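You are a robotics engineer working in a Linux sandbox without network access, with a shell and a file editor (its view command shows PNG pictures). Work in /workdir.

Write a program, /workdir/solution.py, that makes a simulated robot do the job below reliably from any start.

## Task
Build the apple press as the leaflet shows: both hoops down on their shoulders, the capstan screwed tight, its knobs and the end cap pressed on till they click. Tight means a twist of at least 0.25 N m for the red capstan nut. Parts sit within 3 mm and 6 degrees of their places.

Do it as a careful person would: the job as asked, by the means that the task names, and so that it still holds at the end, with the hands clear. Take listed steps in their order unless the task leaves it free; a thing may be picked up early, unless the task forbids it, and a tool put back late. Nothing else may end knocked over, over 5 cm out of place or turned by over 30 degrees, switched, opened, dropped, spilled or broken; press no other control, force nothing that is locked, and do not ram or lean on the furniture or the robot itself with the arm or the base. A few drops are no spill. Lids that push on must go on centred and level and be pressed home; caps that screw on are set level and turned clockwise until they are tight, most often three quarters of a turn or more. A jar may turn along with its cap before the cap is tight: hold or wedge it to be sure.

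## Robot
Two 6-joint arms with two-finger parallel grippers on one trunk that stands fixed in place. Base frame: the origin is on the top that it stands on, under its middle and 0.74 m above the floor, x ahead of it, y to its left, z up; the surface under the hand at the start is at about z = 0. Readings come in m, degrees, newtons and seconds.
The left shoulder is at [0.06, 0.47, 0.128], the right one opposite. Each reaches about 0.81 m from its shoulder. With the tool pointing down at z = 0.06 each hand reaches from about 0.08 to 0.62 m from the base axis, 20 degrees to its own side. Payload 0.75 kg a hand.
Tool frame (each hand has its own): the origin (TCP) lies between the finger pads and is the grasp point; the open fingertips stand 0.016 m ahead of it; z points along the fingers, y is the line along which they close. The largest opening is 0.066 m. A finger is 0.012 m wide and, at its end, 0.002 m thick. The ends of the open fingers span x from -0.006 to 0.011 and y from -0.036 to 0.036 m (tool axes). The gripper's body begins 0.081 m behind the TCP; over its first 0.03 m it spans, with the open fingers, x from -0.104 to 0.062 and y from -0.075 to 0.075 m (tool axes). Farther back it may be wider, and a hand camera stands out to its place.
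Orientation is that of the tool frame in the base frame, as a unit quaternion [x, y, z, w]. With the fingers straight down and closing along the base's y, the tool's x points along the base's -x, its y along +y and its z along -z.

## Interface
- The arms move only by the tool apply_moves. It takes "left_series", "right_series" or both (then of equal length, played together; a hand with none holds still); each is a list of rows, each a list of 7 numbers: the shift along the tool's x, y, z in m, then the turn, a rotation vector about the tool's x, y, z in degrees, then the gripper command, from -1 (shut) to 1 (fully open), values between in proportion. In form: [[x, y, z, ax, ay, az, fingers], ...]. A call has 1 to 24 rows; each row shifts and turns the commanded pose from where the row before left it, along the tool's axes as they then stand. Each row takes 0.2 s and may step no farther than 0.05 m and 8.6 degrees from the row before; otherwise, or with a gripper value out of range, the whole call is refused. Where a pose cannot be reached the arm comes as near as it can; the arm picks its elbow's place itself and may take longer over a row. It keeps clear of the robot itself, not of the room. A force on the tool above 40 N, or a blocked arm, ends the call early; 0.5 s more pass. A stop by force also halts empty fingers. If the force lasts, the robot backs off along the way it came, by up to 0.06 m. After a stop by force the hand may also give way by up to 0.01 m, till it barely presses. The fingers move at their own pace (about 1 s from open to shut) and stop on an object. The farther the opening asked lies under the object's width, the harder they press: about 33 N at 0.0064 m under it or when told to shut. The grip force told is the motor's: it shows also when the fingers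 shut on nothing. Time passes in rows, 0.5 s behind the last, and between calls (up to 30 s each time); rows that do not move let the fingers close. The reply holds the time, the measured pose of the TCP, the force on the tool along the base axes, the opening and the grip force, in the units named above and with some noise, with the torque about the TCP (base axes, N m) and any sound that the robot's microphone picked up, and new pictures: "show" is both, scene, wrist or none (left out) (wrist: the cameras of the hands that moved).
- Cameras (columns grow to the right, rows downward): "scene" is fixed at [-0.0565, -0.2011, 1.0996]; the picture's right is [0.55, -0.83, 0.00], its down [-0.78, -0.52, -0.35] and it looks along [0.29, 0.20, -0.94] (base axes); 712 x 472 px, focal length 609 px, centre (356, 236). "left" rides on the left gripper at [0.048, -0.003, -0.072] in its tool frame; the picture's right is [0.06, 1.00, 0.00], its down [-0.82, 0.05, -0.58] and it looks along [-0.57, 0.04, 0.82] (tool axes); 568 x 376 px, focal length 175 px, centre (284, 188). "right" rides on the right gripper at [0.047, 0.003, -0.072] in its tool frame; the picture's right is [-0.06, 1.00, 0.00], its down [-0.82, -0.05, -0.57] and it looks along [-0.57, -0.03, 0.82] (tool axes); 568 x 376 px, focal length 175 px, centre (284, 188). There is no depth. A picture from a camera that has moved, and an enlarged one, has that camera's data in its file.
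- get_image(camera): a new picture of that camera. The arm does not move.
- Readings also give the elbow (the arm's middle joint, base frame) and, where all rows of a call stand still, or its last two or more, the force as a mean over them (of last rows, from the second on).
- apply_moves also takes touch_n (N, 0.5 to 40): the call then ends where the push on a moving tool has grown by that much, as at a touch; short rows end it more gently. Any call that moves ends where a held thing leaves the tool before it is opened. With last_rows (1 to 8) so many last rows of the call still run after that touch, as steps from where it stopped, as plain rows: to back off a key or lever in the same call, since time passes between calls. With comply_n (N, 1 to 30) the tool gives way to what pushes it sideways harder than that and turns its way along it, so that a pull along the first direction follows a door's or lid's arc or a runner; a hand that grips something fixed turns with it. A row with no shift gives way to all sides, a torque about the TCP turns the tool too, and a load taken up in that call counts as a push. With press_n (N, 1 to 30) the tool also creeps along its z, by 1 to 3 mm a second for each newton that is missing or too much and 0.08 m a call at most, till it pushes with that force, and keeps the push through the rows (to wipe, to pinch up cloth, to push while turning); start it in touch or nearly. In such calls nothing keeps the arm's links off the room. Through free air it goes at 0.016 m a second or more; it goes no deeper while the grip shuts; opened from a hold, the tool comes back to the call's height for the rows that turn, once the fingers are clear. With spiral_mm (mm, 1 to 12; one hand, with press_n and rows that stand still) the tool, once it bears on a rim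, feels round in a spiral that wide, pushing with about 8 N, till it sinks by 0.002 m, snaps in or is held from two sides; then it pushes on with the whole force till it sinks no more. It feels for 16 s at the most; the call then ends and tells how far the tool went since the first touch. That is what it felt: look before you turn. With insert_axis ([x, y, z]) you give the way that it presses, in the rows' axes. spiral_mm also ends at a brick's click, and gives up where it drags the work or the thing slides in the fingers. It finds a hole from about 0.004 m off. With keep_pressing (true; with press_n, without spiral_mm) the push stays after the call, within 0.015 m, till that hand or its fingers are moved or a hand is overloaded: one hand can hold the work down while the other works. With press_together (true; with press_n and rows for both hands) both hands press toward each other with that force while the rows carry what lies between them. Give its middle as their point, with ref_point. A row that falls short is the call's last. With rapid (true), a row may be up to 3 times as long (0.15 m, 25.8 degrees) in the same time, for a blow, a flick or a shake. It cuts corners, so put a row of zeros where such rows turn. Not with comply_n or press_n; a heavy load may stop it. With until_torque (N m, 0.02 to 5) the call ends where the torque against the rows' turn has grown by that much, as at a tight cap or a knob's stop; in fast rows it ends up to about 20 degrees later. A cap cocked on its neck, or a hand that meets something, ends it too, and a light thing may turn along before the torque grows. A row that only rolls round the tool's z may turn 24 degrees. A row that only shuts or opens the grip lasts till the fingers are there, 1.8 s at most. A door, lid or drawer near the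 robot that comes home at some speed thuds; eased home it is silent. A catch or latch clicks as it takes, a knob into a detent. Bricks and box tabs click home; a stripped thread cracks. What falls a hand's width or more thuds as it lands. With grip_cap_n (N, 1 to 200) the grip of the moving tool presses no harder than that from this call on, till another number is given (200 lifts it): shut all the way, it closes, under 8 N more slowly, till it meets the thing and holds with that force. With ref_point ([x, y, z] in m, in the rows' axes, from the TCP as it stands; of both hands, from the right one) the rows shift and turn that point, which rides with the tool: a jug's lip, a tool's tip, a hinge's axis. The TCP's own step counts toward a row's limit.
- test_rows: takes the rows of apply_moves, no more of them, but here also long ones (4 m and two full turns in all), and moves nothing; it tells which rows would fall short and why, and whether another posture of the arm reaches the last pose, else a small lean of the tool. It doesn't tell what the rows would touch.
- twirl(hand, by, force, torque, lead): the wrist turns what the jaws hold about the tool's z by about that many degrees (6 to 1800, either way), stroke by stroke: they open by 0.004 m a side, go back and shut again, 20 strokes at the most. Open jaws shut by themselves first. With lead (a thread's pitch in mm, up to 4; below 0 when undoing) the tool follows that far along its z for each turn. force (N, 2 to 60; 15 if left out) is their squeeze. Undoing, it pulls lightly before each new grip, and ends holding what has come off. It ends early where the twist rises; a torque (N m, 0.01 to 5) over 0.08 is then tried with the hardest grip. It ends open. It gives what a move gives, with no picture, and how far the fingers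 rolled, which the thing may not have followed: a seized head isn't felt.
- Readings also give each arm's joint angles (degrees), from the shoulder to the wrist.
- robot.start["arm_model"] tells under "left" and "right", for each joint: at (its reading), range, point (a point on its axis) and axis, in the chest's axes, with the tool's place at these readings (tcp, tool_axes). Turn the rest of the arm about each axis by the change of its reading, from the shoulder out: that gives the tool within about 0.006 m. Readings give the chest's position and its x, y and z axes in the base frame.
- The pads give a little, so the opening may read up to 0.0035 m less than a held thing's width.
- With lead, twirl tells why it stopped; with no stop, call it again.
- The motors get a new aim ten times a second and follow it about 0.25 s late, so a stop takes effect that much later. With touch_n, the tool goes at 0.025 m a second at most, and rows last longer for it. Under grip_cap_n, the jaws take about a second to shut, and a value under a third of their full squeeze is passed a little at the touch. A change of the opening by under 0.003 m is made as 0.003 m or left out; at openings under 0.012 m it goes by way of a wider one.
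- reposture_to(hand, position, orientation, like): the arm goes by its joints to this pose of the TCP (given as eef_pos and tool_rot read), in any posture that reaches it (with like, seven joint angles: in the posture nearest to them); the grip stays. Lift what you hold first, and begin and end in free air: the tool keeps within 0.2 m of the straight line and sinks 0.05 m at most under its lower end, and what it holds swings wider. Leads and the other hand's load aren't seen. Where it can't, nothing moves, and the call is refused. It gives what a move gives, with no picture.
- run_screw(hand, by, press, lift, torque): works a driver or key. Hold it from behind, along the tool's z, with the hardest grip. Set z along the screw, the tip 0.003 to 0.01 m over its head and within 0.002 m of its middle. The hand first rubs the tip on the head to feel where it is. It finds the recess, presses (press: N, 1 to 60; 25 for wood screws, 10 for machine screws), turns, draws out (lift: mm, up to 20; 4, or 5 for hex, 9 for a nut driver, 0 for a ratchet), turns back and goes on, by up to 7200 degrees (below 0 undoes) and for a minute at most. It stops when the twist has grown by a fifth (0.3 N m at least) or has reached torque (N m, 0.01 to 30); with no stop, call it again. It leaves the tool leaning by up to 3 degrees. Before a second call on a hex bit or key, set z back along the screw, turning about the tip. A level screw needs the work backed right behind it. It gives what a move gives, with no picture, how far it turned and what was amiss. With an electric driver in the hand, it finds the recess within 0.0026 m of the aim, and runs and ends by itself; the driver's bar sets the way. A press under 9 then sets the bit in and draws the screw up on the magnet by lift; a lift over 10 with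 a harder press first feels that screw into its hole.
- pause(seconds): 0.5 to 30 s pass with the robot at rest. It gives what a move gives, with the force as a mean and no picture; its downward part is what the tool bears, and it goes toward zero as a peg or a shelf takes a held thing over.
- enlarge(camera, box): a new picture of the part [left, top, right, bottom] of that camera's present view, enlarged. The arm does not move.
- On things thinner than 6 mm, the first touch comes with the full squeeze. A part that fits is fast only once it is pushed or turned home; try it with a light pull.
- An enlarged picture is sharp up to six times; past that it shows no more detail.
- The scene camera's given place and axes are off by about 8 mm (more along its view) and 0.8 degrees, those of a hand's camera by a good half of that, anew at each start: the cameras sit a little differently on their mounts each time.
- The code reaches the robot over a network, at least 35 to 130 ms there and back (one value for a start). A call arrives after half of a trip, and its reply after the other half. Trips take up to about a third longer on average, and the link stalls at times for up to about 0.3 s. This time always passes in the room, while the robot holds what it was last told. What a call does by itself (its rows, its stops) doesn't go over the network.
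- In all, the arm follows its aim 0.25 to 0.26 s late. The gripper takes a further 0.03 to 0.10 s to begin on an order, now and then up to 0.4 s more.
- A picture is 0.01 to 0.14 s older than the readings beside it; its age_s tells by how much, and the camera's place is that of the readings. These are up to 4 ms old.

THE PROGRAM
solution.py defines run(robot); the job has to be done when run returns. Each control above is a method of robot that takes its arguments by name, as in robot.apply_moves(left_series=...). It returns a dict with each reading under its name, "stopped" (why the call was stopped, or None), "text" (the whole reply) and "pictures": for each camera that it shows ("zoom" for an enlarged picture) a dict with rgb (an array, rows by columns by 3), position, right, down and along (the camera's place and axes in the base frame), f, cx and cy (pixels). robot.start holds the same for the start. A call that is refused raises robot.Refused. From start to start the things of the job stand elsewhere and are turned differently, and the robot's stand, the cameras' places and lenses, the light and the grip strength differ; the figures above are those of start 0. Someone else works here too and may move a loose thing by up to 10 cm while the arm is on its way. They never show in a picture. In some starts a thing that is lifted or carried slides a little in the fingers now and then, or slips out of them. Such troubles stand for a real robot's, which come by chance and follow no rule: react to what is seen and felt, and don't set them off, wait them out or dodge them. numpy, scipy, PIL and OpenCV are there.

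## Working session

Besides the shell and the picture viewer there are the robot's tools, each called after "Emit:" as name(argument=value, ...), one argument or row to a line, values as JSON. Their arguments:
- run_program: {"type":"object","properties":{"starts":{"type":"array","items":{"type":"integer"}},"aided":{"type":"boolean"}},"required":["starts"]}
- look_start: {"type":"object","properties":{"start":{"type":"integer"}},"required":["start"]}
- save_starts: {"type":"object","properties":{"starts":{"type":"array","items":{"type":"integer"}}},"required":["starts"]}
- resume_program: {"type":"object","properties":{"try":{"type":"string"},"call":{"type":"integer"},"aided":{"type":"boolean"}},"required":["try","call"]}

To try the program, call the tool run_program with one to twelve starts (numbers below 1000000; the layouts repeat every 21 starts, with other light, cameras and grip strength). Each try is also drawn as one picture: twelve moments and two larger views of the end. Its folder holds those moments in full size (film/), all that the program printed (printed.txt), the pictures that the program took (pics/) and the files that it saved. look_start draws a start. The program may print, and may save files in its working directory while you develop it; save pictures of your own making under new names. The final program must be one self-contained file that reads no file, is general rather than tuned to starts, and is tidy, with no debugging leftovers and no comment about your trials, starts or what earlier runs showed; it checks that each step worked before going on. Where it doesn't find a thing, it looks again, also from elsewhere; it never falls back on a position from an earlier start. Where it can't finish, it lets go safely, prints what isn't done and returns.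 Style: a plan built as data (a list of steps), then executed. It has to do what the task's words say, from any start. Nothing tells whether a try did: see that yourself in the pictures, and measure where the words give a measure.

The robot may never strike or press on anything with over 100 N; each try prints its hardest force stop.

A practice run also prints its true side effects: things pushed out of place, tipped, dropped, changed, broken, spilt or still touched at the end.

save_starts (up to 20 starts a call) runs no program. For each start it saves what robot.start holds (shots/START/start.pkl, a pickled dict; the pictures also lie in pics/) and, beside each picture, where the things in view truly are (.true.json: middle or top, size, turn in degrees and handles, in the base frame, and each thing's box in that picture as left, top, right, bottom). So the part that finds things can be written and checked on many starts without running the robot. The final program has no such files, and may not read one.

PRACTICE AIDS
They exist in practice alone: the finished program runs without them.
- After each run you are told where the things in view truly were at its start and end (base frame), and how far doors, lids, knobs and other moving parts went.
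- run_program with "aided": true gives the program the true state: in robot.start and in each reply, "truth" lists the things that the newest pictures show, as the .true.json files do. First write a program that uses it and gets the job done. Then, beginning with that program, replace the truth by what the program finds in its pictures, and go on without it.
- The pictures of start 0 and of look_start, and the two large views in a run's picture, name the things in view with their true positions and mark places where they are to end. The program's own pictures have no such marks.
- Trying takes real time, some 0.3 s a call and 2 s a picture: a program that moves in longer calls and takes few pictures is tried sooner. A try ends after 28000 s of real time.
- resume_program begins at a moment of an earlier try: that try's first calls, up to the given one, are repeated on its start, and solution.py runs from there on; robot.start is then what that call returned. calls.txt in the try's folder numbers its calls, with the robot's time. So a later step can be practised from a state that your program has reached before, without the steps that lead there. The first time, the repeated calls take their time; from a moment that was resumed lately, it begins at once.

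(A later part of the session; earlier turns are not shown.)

```bash
cd /workdir && cat src/00_head.py src/10_mesh.py src/20_fit.py
```

```text
"""Builds the apple press of the leaflet with two arms.

Every part is found by fitting its model to the pictures. The hand's camera then steers each
grasp and each insertion, because the arms' own readings are some degrees off.
"""
import itertools
from dataclasses import dataclass, field

import cv2
import numpy as np
from scipy.spatial.transform import Rotation

cv2.setNumThreads(1)

MM = 0.001
DEG = np.pi / 180
X, Y, Z = np.eye(3)


# ---------------------------------------------------------------- poses (4 x 4 matrices)

def unit(v):
    return v / np.maximum(np.linalg.norm(v, axis=-1, keepdims=True), 1e-12)


def frame(rotation=None, position=(0, 0, 0)):
    pose = np.eye(4)
    if rotation is not None:
        pose[:3, :3] = rotation
    pose[:3, 3] = position
    return pose


def shift(x=0.0, y=0.0, z=0.0):
    return frame(None, (x, y, z))


def turn(vector):
    return frame(cv2.Rodrigues(np.array(vector, float))[0])


def twist(six):
    """The pose that shifts by the first three numbers and turns by the last three."""
    return frame(turn(six[3:])[:3, :3], six[:3])


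def rotvec(pose):
    return Rotation.from_matrix(pose[:3, :3]).as_rotvec()


def six_of(pose):
    return np.r_[pose[:3, 3], rotvec(pose)]


def inv(pose):
    back = pose[:3, :3].T
    return frame(back, -back @ pose[:3, 3])


def carry(pose, points):
    return np.asarray(points) @ pose[:3, :3].T + pose[:3, 3]


def yaw_of(pose):
    return np.arctan2(pose[1, 0], pose[0, 0])


def wrap(angle, period=2 * np.pi):
    return (angle + period / 2) % period - period / 2


def flat(x, y, yaw=0.0, z=0.0):
    return shift(x, y, z) @ turn(yaw * Z)


def turn_onto(a, b):
    """The smallest turn that takes direction a to direction b."""
    axis = np.cross(a, b)
    return turn(unit(axis) * np.arctan2(np.linalg.norm(axis), np.dot(a, b)))


def between(a, b, share):
    """The pose that lies this share of the way from a to b."""
    return a @ twist(share * six_of(inv(a) @ b))


# ---------------------------------------------------------------- shapes

COLOURS = {'table': (130, 150, 130), 'red': (185, 55, 55), 'oak': (190, 135, 75), 'beech': (235, 180, 115),
           'walnut': (125, 68, 38), 'ply': (155, 98, 55), 'steel': (160, 168, 188), 'black': (34, 34, 37),
           'brass': (180, 150, 50)}


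class Mesh:
    """Closed triangle surfaces, each lofted through rings of points (given in mm)."""

    def __init__(self, *solids):
        points, faces, colours, self.spans = [], [], [], []
        count = 0
        for rings, hollow, colour in solids:
            rings = np.asarray(rings, float) * MM
            k, n = rings.shape[:2]
            index = np.arange(k * n).reshape(k, n)
            a, b = (index, np.roll(index, -1, 0)) if hollow else (index[:-1], index[1:])
            a2, b2 = np.roll(a, -1, 1), np.roll(b, -1, 1)
            tris = [np.stack([a, a2, b2], -1).reshape(-1, 3), np.stack([a, b2, b], -1).reshape(-1, 3)]
            if not hollow:
                for ring in (index[0][::-1], index[-1]):
                    tris.append(np.stack([np.full(n - 2, ring[0]), ring[1:-1], ring[2:]], -1))
            tris, corners = np.vstack(tris), rings.reshape(-1, 3)
            if np.linalg.det(corners[tris]).sum() < 0:
                tris = tris[:, ::-1]
            points.append(corners)
            faces.append(tris + count)
            colours += [COLOURS[colour]] * len(tris)
            self.spans.append(slice(count, count + k * n))
            count += k * n
        self.points, self.faces, self.colours = np.vstack(points), np.vstack(faces), np.array(colours, float)
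        corners = self.points[self.faces]
        self.normals = unit(np.cross(corners[:, 1] - corners[:, 0], corners[:, 2] - corners[:, 0]))
        sides = np.stack([self.faces, np.roll(self.faces, -1, 1)], -1).reshape(-1, 2)
        order = np.argsort(sides.min(1) * count + sides.max(1), kind='stable')
        self.edges = sides[order[::2]]
        self.wings = np.stack([order[::2], order[1::2]], -1) // 3
        first, second = self.normals[self.wings[:, 0]], self.normals[self.wings[:, 1]]
        self.sharp = (first * second).sum(1) < np.cos(32 * DEG)
        self.middle = (self.points.min(0) + self.points.max(0)) / 2
        self.radius = np.linalg.norm(self.points - self.middle, axis=1).max()


def lathe(colour, profile, hollow=False, pose=None, sides=32):
    """A solid of revolution about z from a profile of (radius, height) pairs."""
    angles = np.arange(sides) * 2 * np.pi / sides
    grow = 1 + (np.pi / sides) ** 2 / 3
    rings = np.array([np.c_[grow * r * np.cos(angles), grow * r * np.sin(angles), np.full(sides, z)] for r, z in profile])
    return (rings if pose is None else carry(pose, rings)), hollow, colour


def tube(colour, inner, outer, low, high, sides=32):
    return lathe(colour, [(inner, low), (outer, low), (outer, high), (inner, high)], True, sides=sides)


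def prism(colour, outline, low, high, pose=None):
    rings = np.array([[(x, y, z) for x, y in outline] for z in (low, high)])
    return (rings if pose is None else carry(pose, rings)), False, colour


def box(colour, xs, ys, zs, pose=None):
    return prism(colour, [(xs[0], ys[0]), (xs[1], ys[0]), (xs[1], ys[1]), (xs[0], ys[1])], *zs, pose)


# ---------------------------------------------------------------- pictures and model fitting

class Picture:
    """A camera picture; pose is the camera's frame (right, down, along) in the base frame."""

    def __init__(self, data):
        self.rgb = np.asarray(data['rgb'])
        self.smooth = cv2.GaussianBlur(self.rgb.astype(np.float32), (0, 0), 0.7)
        self.f, self.centre = data['f'], np.array([data['cx'], data['cy']]) - 0.5
        self.size = np.array(self.rgb.shape[1::-1])
        u, _, vt = np.linalg.svd(np.c_[data['right'], data['down'], data['along']])
        self.told = frame(u @ vt, data['position'])
        self.pose = self.told

    def pixels(self, points):
        """Where points of the camera's frame show."""
        return self.centre + self.f * points[..., :2] / np.maximum(points[..., 2:], 1e-3)

    def project(self, points):
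        return self.pixels(carry(inv(self.pose), points))

    def inside(self, pixels, margin=0):
        return ((pixels >= margin) & (pixels <= self.size - 1 - margin)).all(-1)

    def on_plane(self, pixels, height=0.0):
        """The points at this height that show at the pixels."""
        rays = (np.asarray(pixels, float) - self.centre) / self.f @ self.pose[:3, :2].T + self.pose[:3, 2]
        return self.pose[:3, 3] + rays * (height - self.pose[2, 3]) / np.minimum(rays[..., 2:], -1e-3)

    def sample(self, image, pixels):
        where = pixels.astype(np.float32)
        return cv2.remap(image, where[..., 0], where[..., 1], cv2.INTER_LINEAR, borderMode=cv2.BORDER_REPLICATE)


def facets(picture, mesh, pose):
    """A mesh's corners in the camera's frame, which faces are turned to it, and their shaded colours."""
    points = carry(pose, mesh.points)
    normals = mesh.normals @ pose[:3, :3].T
    front = (normals * points[mesh.faces[:, 0]]).sum(1) < 0
    return points, front, mesh.colours * (0.62 + 0.38 * normals @ picture.pose[2, :3])[:, None]


def depths_behind(rays, triangles):
    """For each ray and triangle, the depth at which they meet (infinite where they don't)."""
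    weights = np.cross(np.roll(triangles, -1, 1), np.roll(triangles, -2, 1))
    weights /= np.minimum((weights[:, 0] * triangles[:, 0]).sum(1), -1e-18)[:, None, None]
    a, b, c = (rays.astype(np.float32) @ weights[:, k].T.astype(np.float32) for k in range(3))
    hit = (a >= 0) & (b >= 0) & (c >= 0)
    depths = np.full(a.shape, np.inf, np.float32)
    depths[hit] = 1 / np.maximum(a[hit] + b[hit] + c[hit], 1e-9)
    return depths


class Outline:
    """Points on the visible edges of a mesh, with the picture's edges that lie near each."""

    def __init__(self, picture, mesh, pose, blockers, reach, most=500):
        self.picture = picture
        points, front, shades = facets(picture, mesh, pose)
        seen = front[mesh.wings]
        chosen = np.flatnonzero(((seen[:, 0] != seen[:, 1]) | (mesh.sharp & seen[:, 0]))
                                & (points[mesh.edges, 2].min(1) > 0.005))
        ends = picture.pixels(points[mesh.edges[chosen]])
        lengths = np.minimum(np.linalg.norm(ends[:, 1] - ends[:, 0], axis=1), 600)
        total = np.cumsum(lengths)
        marks = np.arange(1.0, lengths.sum(), max(2.5, lengths.sum() / (1.6 * most)))
        which = np.searchsorted(total, marks)
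        edge, share = chosen[which], (1 - (total[which] - marks) / lengths[which])[:, None]
        spots = points[mesh.edges[edge, 0]] * (1 - share) + points[mesh.edges[edge, 1]] * share
        pixels = picture.pixels(spots)
        along = unit(ends[which, 1] - ends[which, 0])
        keep = picture.inside(pixels, 3)
        edge, share, spots, pixels, along = (v[keep] for v in (edge, share, spots, pixels, along))

        triangles, colours = [points[mesh.faces[front]]], [shades[front]]
        for other, other_pose in blockers:
            corners, facing, tones = facets(picture, other, other_pose)
            triangles.append(corners[other.faces[facing]])
            colours.append(tones[facing])
        triangles, colours = np.vstack(triangles), np.vstack(colours)
        corners = picture.pixels(triangles)
        near = (corners.max(1) >= pixels.min(0, initial=1e9)).all(1) & (corners.min(1) <= pixels.max(0, initial=-1e9)).all(1)
        near[0] = True
        gaps = depths_behind(spots / spots[:, 2:], triangles[near]) - spots[:, 2:].astype(np.float32)
        keep = gaps.min(1) > -0.7 * MM
        gaps[gaps < 0.7 * MM] = np.inf
        behind = np.where(np.isfinite(gaps.min(1))[:, None], colours[near][gaps.argmin(1)], COLOURS['table'])
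        wings = mesh.wings[edge]
        left, right = (np.where(front[wings[:, k]][:, None], shades[wings[:, k]], behind) for k in (0, 1))
        expected = np.where((front[wings[:, 0]] | front[wings[:, 1]])[:, None], right - left, 0)[keep]

        self.ends, self.share = mesh.edges[edge[keep]], share[keep]
        self.points = mesh.points[self.ends[:, 0]] * (1 - self.share) + mesh.points[self.ends[:, 1]] * self.share
        self.pixels, along = pixels[keep], along[keep]
        self.across = np.c_[-along[:, 1], along[:, 0]]
        self.worth = np.clip(np.linalg.norm(expected, axis=1) / 60, 0.15, 1)
        self.offsets, self.strengths = self._edges(along, expected, int(reach))

    def _edges(self, along, expected, reach, count=5):
        """The strongest steps of colour across each edge point; those that go the wrong way count little."""
        if not len(self.pixels):
            return np.zeros((0, count)), np.zeros((0, count))
        steps = np.arange(-reach - 2, reach + 3)
        line = self.pixels[:, None] + steps[:, None] * self.across[:, None]
        profile = sum(self.picture.sample(self.picture.smooth, line + k * along[:, None]) for k in (-1.2, 0, 1.2)) / 3
        slope = profile[:, 2:] - profile[:, :-2]
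        size = np.linalg.norm(slope, axis=2)
        a, b, c = size[:, :-2], size[:, 1:-1], size[:, 2:]
        agrees = (unit(slope[:, 1:-1]) * unit(expected)[:, None]).sum(2)
        contrast = b / (40 + profile[:, 2:-2].mean(2))
        strength = contrast ** 2 / (contrast ** 2 + 0.12 ** 2) * (b >= a) * (b > c)
        strength *= 1 - self.worth[:, None] * np.clip(0.55 - agrees, 0, 0.85)
        offset = steps[2:-2] + 0.5 * (a - c) / np.minimum(a - 2 * b + c, -1e-6)
        best = np.argsort(-strength, axis=1)[:, :count]
        return np.take_along_axis(np.clip(offset, -reach - 1, reach + 1), best, 1), np.take_along_axis(strength, best, 1)

    def moved(self, pose):
        """How far each point lies across its edge from where it was, with the mesh at this pose."""
        return ((self.picture.pixels(carry(pose, self.points)) - self.pixels) * self.across).sum(1)

    def match(self, moved, spread):
        """For each point, the offset of the edge that it belongs to, a weight, and how well it matches."""
        likely = self.strengths * np.exp(-0.5 * ((self.offsets - moved[:, None]) / spread) ** 2)
        total = likely.sum(1)
        target = (likely * self.offsets).sum(1) / np.maximum(total, 1e-9)
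        return target, self.worth * total / (total + 0.15), np.minimum(total, 1)


@dataclass
class Fit:
    x: np.ndarray
    covariance: np.ndarray
    scores: list
    counts: list

    @property
    def score(self):
        return np.dot(self.scores, self.counts) / max(sum(self.counts), 1)


def fit(targets, poses_of, prior, reaches=(10, 4), start=None):
    """Finds the numbers x for which the meshes' edges lie best on those in the pictures.

    targets are (picture, mesh, blockers); poses_of(x) gives each mesh's pose in its camera's frame.
    prior holds the spreads (or the covariance) of x about zero; reaches are the search widths in pixels.
    """
    prior = np.asarray(prior, float)
    firmness = np.linalg.inv(np.diag(prior ** 2) if prior.ndim == 1 else prior)
    x = np.zeros(len(prior)) if start is None else np.array(start, float)
    for reach in reaches:
        outlines = [Outline(picture, mesh, pose, blockers, reach)
                    for (picture, mesh, blockers), pose in zip(targets, poses_of(x))]

        def moved(values):
            return [outline.moved(pose) for outline, pose in zip(outlines, poses_of(values))]

        slopes = np.stack([np.concatenate(moved(x + 1e-5 * e)) for e in np.eye(len(x))], 1) / 1e-5
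        for spread in np.geomspace(reach / 2, max(0.8, reach / 8), 9):
            now = moved(x)
            matches = [outline.match(offsets, spread) for outline, offsets in zip(outlines, now)]
            target, weight, _ = (np.concatenate(v) for v in zip(*matches))
            weighted = slopes.T * weight / (2.0 + spread) ** 2
            information = weighted @ slopes + firmness
            x = x + np.linalg.solve(information, weighted @ (target - np.concatenate(now)) - firmness @ x)
    counts = [outline.worth.sum() for outline in outlines]
    scores = [outline.match(offsets, 1.2)[2] @ outline.worth / max(count, 1e-9)
              for outline, offsets, count in zip(outlines, moved(x), counts)]
    return Fit(x, np.linalg.inv(information), scores, counts)
```

```bash
cd /workdir && cat cal.py cal_pan.py cal_parts.py cal_fing.py src/kin.py src/xlib.py kin_err.py
```

```text
import os; os.environ['OMP_NUM_THREADS']='1'; os.environ['OPENBLAS_NUM_THREADS']='1'
for f in ('00_head','10_mesh','20_fit'): exec(open(f'/workdir/src/{f}.py').read())
import pickle,time
np.set_printoptions(precision=3,suppress=True,linewidth=200)
def draw(pic,items,scale=1,blockers=()):
    im=cv2.resize(pic.rgb,None,fx=scale,fy=scale,interpolation=cv2.INTER_CUBIC)
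    for mesh,pose in items:
        o=Outline(pic,mesh,pose,blockers,3,most=1500); _,_,m=o.match(np.zeros(len(o.pixels)),1.2)
        for p,k in zip(o.pixels,m):
            u,v=np.round((p+0.5)*scale-0.5).astype(int); im[v:v+1+(scale>1),u:u+1+(scale>1)]=(0,255,0) if k>0.3 else (0,120,255)
    return im
def grid(ims,cols,name='/workdir/pics/m.png'):
    h=max(i.shape[0] for i in ims); w=max(i.shape[1] for i in ims); rows=-(-len(ims)//cols)
    M=np.zeros((rows*h,cols*w,3),np.uint8)
    for k,i in enumerate(ims): M[k//cols*h:k//cols*h+i.shape[0],k%cols*w:k%cols*w+i.shape[1]]=i
    cv2.imwrite(name,M[...,::-1])
def tcp(r,h): return frame(Rotation.from_quat(r[h+'_tool_rot']).as_matrix(),r[h+'_eef_pos'])
def shape_fit(make,P,free,views,reaches=(8,5,3,3),sig=2.0,verbose=True):
    """views: dict(pic,pose(model in camera),prior(6),blockers). joint GN over shape+poses"""
    P=dict(P); P0=dict(P)
    for v in views: v.setdefault('x',np.zeros(6))
    for reach in reaches:
        mesh=make(P); dV=np.stack([(make({**P,k:P[k]+0.01}).points-mesh.points)/0.01 for k in free],-1)
        O=[]
        for v in views:
            T=v['pose']@twist(v['x']); o=Outline(v['pic'],mesh,T,v.get('blockers',()),reach)
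            Jx=np.stack([o.moved(v['pose']@twist(v['x']+1e-5*e)) for e in np.eye(6)],1)/1e-5
            dP=dV[o.ends[:,0]]*(1-o.share[...,None])+dV[o.ends[:,1]]*o.share[...,None]
            Js=np.stack([((v['pic'].pixels(carry(T,o.points+0.01*dP[...,k]))-o.pixels)*o.across).sum(1)/0.01 for k in range(len(free))],1)
            O.append((o,Jx,Js,np.zeros(6)))
        ds=np.zeros(len(free)); s0=np.array([P[k]-P0[k] for k in free])
        for spread in np.geomspace(reach/2,max(0.7,reach/8),12):
            H=np.eye(len(free))/sig**2; g=-(s0+ds)/sig**2; keep=[]
            for v,(o,Jx,Js,dx) in zip(views,O):
                now=Jx@dx+Js@ds; t,w,m=o.match(now,spread); w=w/(1+spread)**2; F=np.diag(1/np.array(v['prior'])**2)
                A=(Jx.T*w)@Jx+F; B=(Jx.T*w)@Js; a=(Jx.T*w)@(t-now)-F@(v['x']+dx)
                H+=(Js.T*w)@Js-B.T@np.linalg.solve(A,B); g+=(Js.T*w)@(t-now)-B.T@np.linalg.solve(A,a); keep.append((A,B,a))
                v['score']=m@o.worth/max(o.worth.sum(),1e-9)
            d=np.linalg.solve(H,g); ds+=d
            for (A,B,a),(o,Jx,Js,dx) in zip(keep,O): dx+=np.linalg.solve(A,a-B@d)
        for k,d in zip(free,ds): P[k]+=d
        for v,o in zip(views,O): v['x']=v['x']+o[3]
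        if verbose: print(reach,'score %.3f'%np.mean([v['score'] for v in views]))
    sd=np.sqrt(np.diag(np.linalg.inv(H)))
    print({k:round(float(P[k]),2) for k in P}); print('sd',dict(zip(free,sd.round(2).tolist())))
    for v in views: v['fit']=v['pose']@twist(v['x'])
    return P
def finger(P):
    # side +y finger, inner tip face at y=0
    def ring(z,x0,x1,t):
        y=(16-z)*P['slant']/100; return [(x0,y,z),(x1,y,z),(x1,y+t,z),(x0,y+t,z)]
    return [ring(P['zt'],P['x0'],P['x1'],P['t0']),ring(-30,P['xa0'],P['xa1'],P['ta'])],[ring(-30,P['xa0'],P['xa1'],P['ta']),ring(-62,-30,38,21),ring(-81,-22,32,21)]
FP=dict(slant=12,zt=16,x0=-4,x1=8,t0=2,xa0=-20,xa1=22,ta=17)
def fingers(P,opening,base=True):
    a,b=finger(P); out=[]
    for s in (1,-1):
        for r in ((a,b) if base else (a,)):
            r=(np.array(r,float)+[0,opening*500,0])*[1,s,1]; out.append((r,False,'black'))
    return Mesh(*out)
from cal import *
def pan(P):
    S=[lathe('red',[(P['lr'],P['low']),(92,P['mid']),(92,P['rimz']),(P['ri'],P['rimz']),(P['ri'],P['floor']),(P['wo'],P['floor']),(P['wo'],P['wz']),(P['wi'],P['wz']),(P['wi'],P['floor']),(P['sr0'],P['floor']),(P['sr0'],P['sz0'])],sides=40),
       lathe('steel',[(P['sr'],P['sz0']),(P['sr'],172-P['ch']),(P['st'],172)],sides=16),
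       lathe('red',[(P['pr'],88),(P['pr'],P['pl'])],pose=shift(0,0,P['pz'])@turn(-90*DEG*Y),sides=16)]
    S.append(lathe('red',[(P['oi']/np.cos(22.5*DEG)/1.0514+.05,P['floor']),(P['oi']/np.cos(22.5*DEG)/1.0514+.05,P['fi'])],sides=8,pose=turn(22.5*DEG*Z)))
    for k in range(8):
        T=turn(k*45*DEG*Z)
        S.append(box('red',(P['oi'],P['oo']),(-17.3,17.3),(P['floor']+.01,P['oz']),T))
        c,s=np.cos(22.5*DEG),np.sin(22.5*DEG); hw=P['hw']; r0=hw/s; d=P['wl']
        S.append(prism('red',[(r0,0),(r0+d*c,-d*s),(r0+d*c,d*s)],P['floor']+.01,P['gz'],turn((k*45+22.5)*DEG*Z)))
    return Mesh(*S)
P=dict(ch=3,fi=29,ri=88,floor=25.5,rimz=40,low=20,lr=88,mid=22,wi=66.4,wo=70.1,wz=44,sr0=5.5,sz0=70,sr=5.9,st=4.5,pr=6.7,pl=112.4,pz=28.5,oi=42.8,oo=45.5,oz=44,hw=16.7,wl=22,gz=43)
if __name__=='__main__':
    views=[]
    for s in (4,6,8):
        for e in pickle.load(open(f'runs/007_start{s}/log.pkl','rb')):
            if e['tag']=='scene': t=[t for t in e['truth'] if 'pan' in t['name']][0]; W=flat(*t['centre'][:2],(t['yaw']+90)*DEG)@shift(0.0105)
            if e['tag']!='pan': continue
            pic=Picture(e['pic']); T=inv(pic.pose)@W
            bl=[(fingers(FP,0.066),inv(pic.pose)@tcp(e['r'],e['h']))] if e['cam']!='scene' else []
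            # coarse: centroid of red
            im=pic.smooth; red=((im[...,0]>1.5*im[...,1])&(im[...,2]>0.75*im[...,1])&(im[...,0]>60)).astype(np.float32)
            m=np.zeros(red.shape,np.uint8); cv2.fillConvexPoly(m,cv2.convexHull(pic.pixels(carry(T,lathe('red',[(92,14),(92,34)])[0].reshape(-1,3)*MM)).astype(np.int32)),1)
            r=cv2.matchTemplate(cv2.copyMakeBorder(red-0.4,60,60,60,60,0,value=0),m.astype(np.float32),cv2.TM_CCORR); _,_,_,loc=cv2.minMaxLoc(r)
            c=pic.pixels(T[:3,3]); ray=lambda p: unit(np.r_[(p-pic.centre)/pic.f,1])
            T=turn_onto(ray(c),ray(c+np.array(loc)-60))@T
            views.append(dict(pic=pic,pose=T,prior=[.01,.01,.01,.05,.05,.05],blockers=bl,e=e,W=W,s=s))
    mesh=pan(P); print(len(mesh.faces)); t=time.time()
    for v in views:
        F=fit([(v['pic'],mesh,v['blockers'])],lambda x:[v['pose']@twist(x)],v['prior'],(16,8,4)); v['x']=F.x; v['score']=F.score
    
    P=shape_fit(pan,P,list(P),views,(8,8,6,5,4,3,3),sig=5)
    print(np.percentile([v['score'] for v in views],[0,5,50,100]))
    mesh=pan(P)
    grid([draw(v['pic'],[(mesh,v['fit'])],2,v['blockers'])[150:650,400:750] for v in (views[2],views[4],views[5],views[7])],4)
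    pickle.dump((P,[{k:v[k] for k in('fit','W','s','score')}|dict(cam=v['e']['cam'],r=v['e']['r'],told=v['pic'].told) for v in views]),open('pan_cal.pkl','wb'))
from cal import *
import dev,sys
from scipy.optimize import least_squares
def FK(h,q): p,R=dev.fk(h,q); return frame(R,p)
def calib(s):
    P,V=pickle.load(open('pan_cal.pkl','rb')); V=[v for v in V if v['s']==s and v['cam']!='scene']
    for v in V:
        h=v['cam'];T=tcp(v['r'],h); v['q']=dev.ik(h,T[:3,3],T[:3,:3])[0]; v['mount']=inv(T)@v['told']
    M={h:[v for v in V if v['cam']==h][0]['mount'] for h in('left','right')}
    def cam(x,h,q): k=0 if h=='left' else 12; return FK(h,q+x[k:k+6])@twist(x[k+6:k+12])@M[h]
    def res(x):
        W=V[0]['W']@twist(x[24:30]); o=[]
        for v in V:
            e=six_of(inv(W)@cam(x,v['cam'],v['q'])@v['fit']); o.append(np.r_[e[:3]/MM/.3,e[3:]/DEG/.12])
        pr=np.r_[[.05]*6,[.005]*3,[.008]*3]
        return np.r_[np.ravel(o),x[:24]/np.r_[pr,pr],x[24:]/[.003,.003,.0002,.001,.001,.02]]
    r=least_squares(res,np.zeros(30),loss='soft_l1'); x=r.x
    print(s,'rms',np.sqrt((r.fun[:-30].reshape(-1,6)**2).mean(0)).round(2),'pan',(x[24:27]/MM).round(1),(x[27:]/DEG).round(2))
    return (lambda h,r: cam(x,h,dev.ik(h,*dev.pose(r,h))[0])),V[0]['W']@twist(x[24:30])
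def stave(P):
    def ring(z,xi,R,w=None):
        w=P['w']; ys=np.linspace(-w,w,7)
        return [(xi,w,z),(xi,-w,z)]+[(np.sqrt(R*R-y*y)-46,y,z) for y in ys]
    return Mesh(([ring(0,0,P['R0']),ring(P['z1'],0,P['R0']),ring(P['z1'],0,P['R1']),ring(P['z2'],0,P['R1']),ring(P['z2'],0,P['R2']),ring(P['z3'],0,P['R2']),ring(P['H'],0,P['R3'])],False,'oak'))
def at(P): return flat(P['px'],P['py'],P.get('pa',0)*DEG)
def knobpose(P): return at(P)@shift(0,0,P['pz'])@turn((90+P['pt'])*DEG*Y)@shift(0,0,-17)
def capstan(P):
    T=at(P); L=P['L']; w=P['w']; a=np.linspace(-90,90,7)*DEG
    out=[(L+w*np.cos(t),w*np.sin(t)) for t in a]; out+=[(-x,-y) for x,y in out]
    return Mesh(lathe('red',[(P['ri'],0),(P['r'],0),(P['r'],P['h']),(P['ri'],P['h'])],True,T,24),
      *[prism('red',[(s*x,s*y) for x,y in out[:7]+[(10,w),(10,-w)]],P['z0'],P['z1'],T) for s in(1,-1)],
      *[lathe('steel',[(P['pr'],P['z1']),(P['pr'],P['pc']),(P['pt'],P['ph'])],pose=T@shift(s*P['pl']),sides=12) for s in(1,-1)])
MODELS=dict(
 cap=(lambda P:Mesh(lathe('black',[(P['r'],0),(P['r'],P['z1']),(P['r2'],P['z2']),(1,P['h'])],pose=at(P),sides=24)),dict(r=10,z1=15,r2=7,z2=18,h=19.5)),
 knob=(lambda P:Mesh(lathe('walnut',[(4,14),(4,0),(P['r'],0),(P['r'],P['z1']),(P['r2'],P['z2']),(P['r3'],P['z3']),(P['r4'],P['h'])],pose=knobpose(P),sides=24)),dict(r=10,z1=17,r2=11.7,z2=27,r3=9,z3=33,r4=4,h=35,pz=11,pt=-3)),
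 capstan=(capstan,dict(L=52,w=9,ri=6,r=15,h=20,z0=8,z1=16,pr=4,pc=30,pt=3,ph=32,pl=52)),
 drain=(lambda P:Mesh(lathe('steel',[(P['ri'],0),(P['r'],0),(P['r'],P['t']),(P['rh'],P['t']),(P['rh'],P['h']),(P['ri'],P['h'])],True,at(P))),dict(ri=7.5,r=41,t=3,rh=13,h=18)),
 wooden=(lambda P:Mesh(lathe('ply',[(P['ri'],0),(P['r'],0),(P['r'],P['t']),(P['ri'],P['t'])],True,at(P)),lathe('red',[(P['ri'],P['t']),(P['rh'],P['t']),(P['rh'],P['h']),(P['ri'],P['h'])],True,at(P))),dict(ri=7,r=40,t=12,rh=18,h=28)),
 block=(lambda P:Mesh(lathe('beech',[(P['ri'],0),(P['r'],0),(P['r'],P['h']),(P['ri'],P['h'])],True,at(P))),dict(ri=7,r=24,h=28)),
 washer=(lambda P:Mesh(lathe('brass',[(P['ri'],0),(P['r'],0),(P['r'],P['h']),(P['ri'],P['h'])],True,at(P))),dict(ri=7,r=17,h=9)),
 black=(lambda P:Mesh(lathe('black',[(P['ri'],0),(P['r'],0),(P['r'],P['h']),(P['ri'],P['h'])],True,at(P),48)),dict(ri=62,r=65,h=18)),
 silver=(lambda P:Mesh(lathe('steel',[(P['ri'],0),(P['r'],0),(P['r'],P['h']),(P['ri'],P['h'])],True,at(P),48)),dict(ri=58,r=61,h=13)),
)
if __name__=='__main__':
    for s in (4,6): calib(s)
    cam,W=calib(8)
    import cal_pan; PP=pickle.load(open('pan_cal.pkl','rb'))[0]
    L=pickle.load(open('runs/008_start8/log.pkl','rb'))
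    e=[e for e in L if e['tag']=='pan'][0]; pic=Picture(e['pic']); base=pic.told
    F=fit([(pic,cal_pan.pan(PP),[])],lambda x:[inv(base@twist(x))@W],[.008]*3+[.014]*3,(40,16,8,4)); scene=base@twist(F.x); print('scene',F.x,F.score)
    for e in L:
        e['p']=Picture(e['pic']); e['p'].pose=scene if e['cam']=='scene' else cam(e['cam'],e['r'])
    truth=L[0]['truth']; ims=[]
    def search(es,mesh,P0,yaws,rng=0.0):
        best=None
        for yaw in yaws:
          for dx,dy in itertools.product((-rng,0,rng) if rng else (0,),repeat=2):
            B=flat(P0[0]+dx,P0[1]+dy,yaw*DEG)
            F=fit([(e['p'],mesh,[]) for e in es],lambda x:[inv(e['p'].pose)@B@flat(*x) for e in es],[.01,.01,.3],(30,12,5))
            if best is None or F.score>best[0]: best=(F.score,B@flat(*F.x))
        return best
    for name,(make,P) in MODELS.items():
        es=[e for e in L if e['tag']==name]; P={**P,'px':0,'py':0}
        if name in('knob','capstan'): P['pa']=0
        sc,B=search(es,make(P),es[0]['P'],range(0,360,45) if 'pa' in P else [0],0.008 if name in('cap','knob','capstan') else 0)
        print(name,sc,B[:3,3],yaw_of(B)/DEG,es[0]['P'])
        views=[dict(pic=e['p'],pose=inv(e['p'].pose)@B,prior=[.0004]*3+[.002]*3) for e in es]
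        P=shape_fit(make,P,list(P),views,(8,6,4,3),sig=2,verbose=False)
        for v in (views[1],views[-1]):
            c=v['pic'].pixels(carry(v['fit'],[0,0,0.01])).astype(int); im=draw(v['pic'],[(make(P),v['fit'])]); ims.append(im[max(0,c[1]-130):c[1]+130,max(0,c[0]-140):c[0]+140])
    SP=dict(w=16,R0=65,z1=30,R1=61,z2=70,R2=57,z3=90,H=97,R3=54); views=[]
    for t in truth:
        if 'stave' not in t['name']: continue
        es=[e for e in L if e['tag']=='stave' and np.allclose(e['P'],t['centre'])]; best=None
        for da in (90,-90):
            B=flat(*t['centre'][:2],(t['yaw']+da)*DEG,t['foot_top_z'][0])@shift(-0.0095)
            F=fit([(e['p'],stave(SP),[]) for e in es],lambda x:[inv(e['p'].pose)@B@flat(*x) for e in es],[.003,.003,.03],(16,8,5))
            if best is None or F.score>best[0]: best=(F.score,da,F.x,B@flat(*F.x))
        print(best[:3]); views+=[dict(pic=e['p'],pose=inv(e['p'].pose)@best[3],prior=[.0005]*3+[.004]*3) for e in es]
    SP=shape_fit(stave,SP,list(SP),views,(14,10,8,6,4,3),sig=4,verbose=False)
    for v in views[1:13:2]:
        c=v['pic'].pixels(carry(v['fit'],[0.01,0,0.055])).astype(int); im=draw(v['pic'],[(stave(SP),v['fit'])]); ims.append(im[max(0,c[1]-130):c[1]+130,max(0,c[0]-140):c[0]+140])
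    grid(ims,6)
from cal import *
import cal_parts as cp, dev
def fmesh(P,opening):
    out=[]
    for s in (1,-1):
        rings=[]
        for z,x0,x1,t in ((16,P['x0'],P['x1'],P['t0']),(-22,P['xa0'],P['xa1'],P['ta']),(-62,P['xb0'],P['xa1']+12,22)):
            y=(16-z)*P['slant']/100+opening*500+P['gap']; rings.append([(x0,s*y,z),(x1,s*y,z),(x1,s*(y+t),z),(x0,s*(y+t),z)])
        out.append((rings,False,'black'))
    return Mesh(*out)
P=dict(slant=12,x0=-3.5,x1=8.5,t0=2,xa0=-17,xa1=21,ta=15,xb0=-30,gap=0)
views=[]
for s in (4,6,8):
    cam,W=cp.calib(s)
    for e in pickle.load(open(f'runs/007_start{s}/log.pkl','rb')):
        if e['tag']=='fing':
            pic=Picture(e['pic']); h=e['cam']; views.append(dict(pic=pic,o=e['r'][h+'_opening'],s=s,h=h,T=inv(pic.told)@tcp(e['r'],h)))
print([v['o'] for v in views[:3]])
for it in range(3):
    # joint pose for three openings
    for k in range(0,len(views),3):
        vs=views[k:k+3]; ms=[fmesh(P,v['o']) for v in vs]; T=vs[0]['T']
        F=fit([(v['pic'],m,[]) for v,m in zip(vs,ms)],lambda x:[inv(twist(x)@inv(T))]*3,[.005]*3+[.008]*3,(40,20,10,5) if it==0 else (10,5),start=vs[0].get('m'))
        for v in vs: v['m']=F.x; v['pose']=inv(twist(F.x)@inv(T))
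        if it==2: print(vs[0]['s'],vs[0]['h'],(-F.x[:3]/MM*-1).round(1),(F.x[3:]/DEG).round(2),np.round(F.scores,2),np.sqrt(np.diag(F.covariance))*1000)
    # shape: simple GN with fixed poses
    from scipy.optimize import least_squares
    free=['slant','x0','t0','xa0','xa1','ta','xb0','gap']
    for reach in (10,5):
        O=[Outline(v['pic'],fmesh(P,v['o']),v['pose'],[],reach) for v in views]
        def mv(d):
            Q={**P,**{k:P[k]+a for k,a in zip(free,d)}}; Q['x1']=Q['x0']+12; out=[]
            for v,o in zip(views,O):
                V=fmesh(Q,v['o']).points; p=V[o.ends[:,0]]*(1-o.share)+V[o.ends[:,1]]*o.share
                out.append(((v['pic'].pixels(carry(v['pose'],p))-o.pixels)*o.across).sum(1))
            return out
        J=np.stack([np.concatenate(mv(0.01*e))/0.01 for e in np.eye(len(free))],1); d=np.zeros(len(free))
        for sp in np.geomspace(reach/2,0.8,8):
            now=mv(d); t,w,_=(np.concatenate(a) for a in zip(*[o.match(n,sp) for o,n in zip(O,now)]))
            d+=np.linalg.solve((J.T*w)@J+np.eye(len(free))*3,(J.T*w)@(t-np.concatenate(now))-3*d)
        P={**P,**{k:P[k]+a for k,a in zip(free,d)}}; P['x1']=P['x0']+12
    print({k:round(float(a),2) for k,a in P.items()})
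grid([draw(v['pic'],[(fmesh(P,v['o']),v['pose'])]) for v in views[:3]],3)
SHOULDER = {'left': np.array([0.06, 0.47, 0.128]), 'right': np.array([0.06, -0.47, 0.128])}
SIDE = {'left': -1.0, 'right': 1.0}
def Rx(a): return rv([a,0,0])
def Ry(a): return rv([0,a,0])
def Rz(a): return rv([0,0,a])
UP=np.hypot(0.3,0.06); BEND=np.arctan2(0.06,0.3)
def fk(h,q,full=False):
    s=SIDE[h]; S=SHOULDER[h]
    A=Rz(s*q[0]); B=A@Ry(q[1]); E=S+B@[0.06,0,0.3]; C=B@Ry(q[2]); W=E+C@[0,0,0.3]
    D=C@Rz(s*q[3]); F=D@Ry(q[4]); T=F@Rz(s*q[5]); P=W+0.2*T[:,2]
    if full: return P,T,[S,S,E,W,W,W],[s*A[:,2],B[:,1],B[:,1],s*C[:,2],D[:,1],s*T[:,2]]
    return P,T
def ik(h,p,R):
    s=SIDE[h]; d=p-0.2*R[:,2]-SHOULDER[h]
    az=np.arctan2(d[1],d[0]); r=np.hypot(d[0],d[1]); L=np.hypot(r,d[2])
    c=(L*L-UP*UP-0.09)/(2*UP*0.3)
    b=np.arccos(np.clip(c,-1,1))
    q2=np.arctan2(r,d[2])-np.arctan2(0.3*np.sin(b),UP+0.3*np.cos(b))-BEND
    q3=b+BEND
    M=(Rz(az)@Ry(q2+q3)).T@R
    q5=np.arccos(np.clip(M[2,2],-1,1)); q4=np.arctan2(M[1,2],M[0,2]); q6=np.arctan2(M[2,1],-M[2,0])
    return np.array([s*az,q2,q3,s*q4,q5,s*q6]),L
def jac(h,q):
    P,T,pts,ax=fk(h,q,True)
    return np.array([np.r_[np.cross(a,P-o),a] for o,a in zip(pts,ax)]).T
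def joints(r,h): return np.radians(np.delete(r[h+'_joint angles'],2))
class Arm:
    def __init__(s,robot,h):
        s.robot=robot; s.h=h; s.r=robot.start; s.p,s.R=pose(s.r,h); s.g=1.0
    def send(s,rows,**k):
        for i in range(0,len(rows),24):
            s.r=s.robot.apply_moves(**{s.h+'_series':rows[i:i+24]},**k)
            if s.r['stopped']:
                print('STOP',s.r['stopped']); s.p,s.R=pose(s.r,s.h); return s.r
        return s.r
    def go(s,p,R=None,step=0.03,**k):
        R=s.R if R is None else R; p=np.array(p,float)
        rows=rows_to(s.p,s.R,p,R,s.g,step); s.p,s.R=p,R
        return s.send(rows,**k)
    def jrows(s,q1):
        q0=ik(s.h,s.p,s.R)[0]; n=1
        while True:
            ps=[fk(s.h,q0+(q1-q0)*i/n) for i in range(n+1)]
            if all(np.linalg.norm(a[0]-b[0])<0.04 and np.degrees(Rot.from_matrix(a[1].T@b[1]).magnitude())<8 for a,b in zip(ps,ps[1:])): break
            n+=1
        rows=[]
        for a,b in zip(ps,ps[1:]): rows+=rows_to(*a,*b,s.g,0.05,8.5)
        s.p,s.R=ps[-1]; return rows
    def jgo(s,p,R,**k): return s.send(s.jrows(ik(s.h,np.array(p,float),R)[0]),**k)
    def grip(s,g,**k):
        s.g=g; return s.send([[0,0,0,0,0,0,g]],**k)
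    def fine(s,p,R,n=2):
        p=np.array(p,float)
        for i in range(n):
            pm,Rm=pose(s.r,s.h); s.go(s.p+0.8*(p-pm),rv(0.8*Rot.from_matrix(R@Rm.T).as_rotvec())@s.R)
    def az(s,p): d=np.array(p)-SHOULDER[s.h]; return np.degrees(np.arctan2(d[1],d[0]))
    def park(s):
        a=-SIDE[s.h]*65
        s.jgo(SHOULDER[s.h]+[0.25*np.cos(np.radians(a)),0.25*np.sin(np.radians(a)),0.16],tool(a))
def proj(c,P):
    d=np.asarray(P)-c['position']; z=d@c['along']
    return np.stack([c['cx']+c['f']*(d@c['right'])/z,c['cy']+c['f']*(d@c['down'])/z],-1)
def zoom(robot,cam,uv,k=6):
    W,H=(712,472) if cam=='scene' else (568,376)
    w,h=W/k/2,H/k/2; u=np.clip(uv[0],w,W-w); v=np.clip(uv[1],h,H-h)
    return robot.enlarge(camera=cam,box=[float(u-w),float(v-h),float(u+w),float(v+h)])
LO=np.radians([-170,-100,16,-170,8,-170]); HI=np.radians([170,68,175,170,122,170])
def ok(h,p,R):
    q,L=ik(h,np.array(p,float),R); return L<0.603 and (q>LO).all() and (q<HI).all()
LOG=[]
def snap(robot,a,cam,uv=None,k=1,tag='',**kw):
    r=robot.get_image(camera=cam) if uv is None else zoom(robot,cam,uv,k)
    c=list(r['pictures'].values())[0]
    LOG.append(dict(tag=tag,cam=cam,pic=c,r={k:v for k,v in a.r.items() if k!='pictures'},h=a.h,truth=r.get('truth'),cmd=(a.p,a.R),**kw))
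    return c
def campic(a):
    p,R=pose(a.r,a.h); p0,R0=pose(a.robot.start,a.h); c=a.robot.start['pictures'][a.h]
    return dict(position=p+R@R0.T@(c['position']-p0),f=c['f'],cx=c['cx'],cy=c['cy'],**{k:R@R0.T@c[k] for k in('right','down','along')})
from cal import *
import dev
from scipy.optimize import least_squares
def FK(h,q,l):
    s=dev.SIDE[h]
    return shift(*dev.SHOULDER[h])@turn(s*q[0]*Z)@turn(q[1]*Y)@shift(0.06+l[0],0,0.3+l[1])@turn(q[2]*Y)@shift(0,0,0.3+l[2])@turn(s*q[3]*Z)@turn(q[4]*Y)@turn(s*q[5]*Z)@shift(0,0,0.2)
P,VV=pickle.load(open('pan_cal.pkl','rb'))
for s in (4,6,8):
    V=[v for v in VV if v['s']==s and v['cam']!='scene']
    for v in V:
        h=v['cam'];T=tcp(v['r'],h); v['q']=dev.ik(h,T[:3,3],T[:3,:3])[0]; v['mount']=inv(T)@v['told']
    M={h:[v for v in V if v['cam']==h][0]['mount'] for h in('left','right')}
    for mode in ('','scale','scale base','scale base tilt','scale link','scale gain'):
        def cam(x,h,q):
            k=0 if h=='left' else 27; y=x[k:k+27]
            B=shift(*dev.SHOULDER[h])@twist(np.r_[y[12:15]*('base' in mode),y[15:18]*('tilt' in mode)])@shift(*-dev.SHOULDER[h])
            return B@FK(h,q+y[:6]+y[21:27]*('gain' in mode)*(q-np.array([1,.4,.9,0,1.8,0])),y[18:21]*('link' in mode))@twist(y[6:12])@M[h]
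        def res(x):
            W=V[0]['W']@twist(x[54:60]); o=[]
            for v in V:
                f=v['fit'].copy(); f[:3,3]*=1+x[60]*('scale' in mode)
                e=six_of(inv(W)@cam(x,v['cam'],v['q'])@f@shift(0,0,0.04))-[0,0,0.04,0,0,0]; o.append(np.r_[e[:3]/MM/.3,e[3:]/DEG/.12])
            pr=np.r_[[.05]*6,[.005]*3,[.008]*3,[.004]*3,[.01]*3,[.002]*3,[.01]*6]
            return np.r_[np.ravel(o),x[:54]/np.r_[pr,pr],x[54:]/[.002,.0004,.0002,.0005,.0005,.005,.01]]
        r=least_squares(res,np.zeros(61),loss='soft_l1'); x=r.x
        print(s,mode,'cost %.0f'%r.cost,'rms',np.sqrt((r.fun[:-61].reshape(-1,6)**2).mean(0)).round(2),'pan',(x[54:57]/MM).round(1),(x[57:60]/DEG).round(2),'sc %.4f'%x[60],[ (x[k+12:k+15]/MM).round(1) for k in(0,27)] if 'base' in mode else '',[ (x[k+15:k+18]/DEG).round(2) for k in(0,27)] if 'tilt' in mode else '',[ (x[k+18:k+21]/MM).round(1) for k in(0,27)] if 'link' in mode else '',[x[k+21:k+27].round(3) for k in(0,27)] if 'gain' in mode else '')
```

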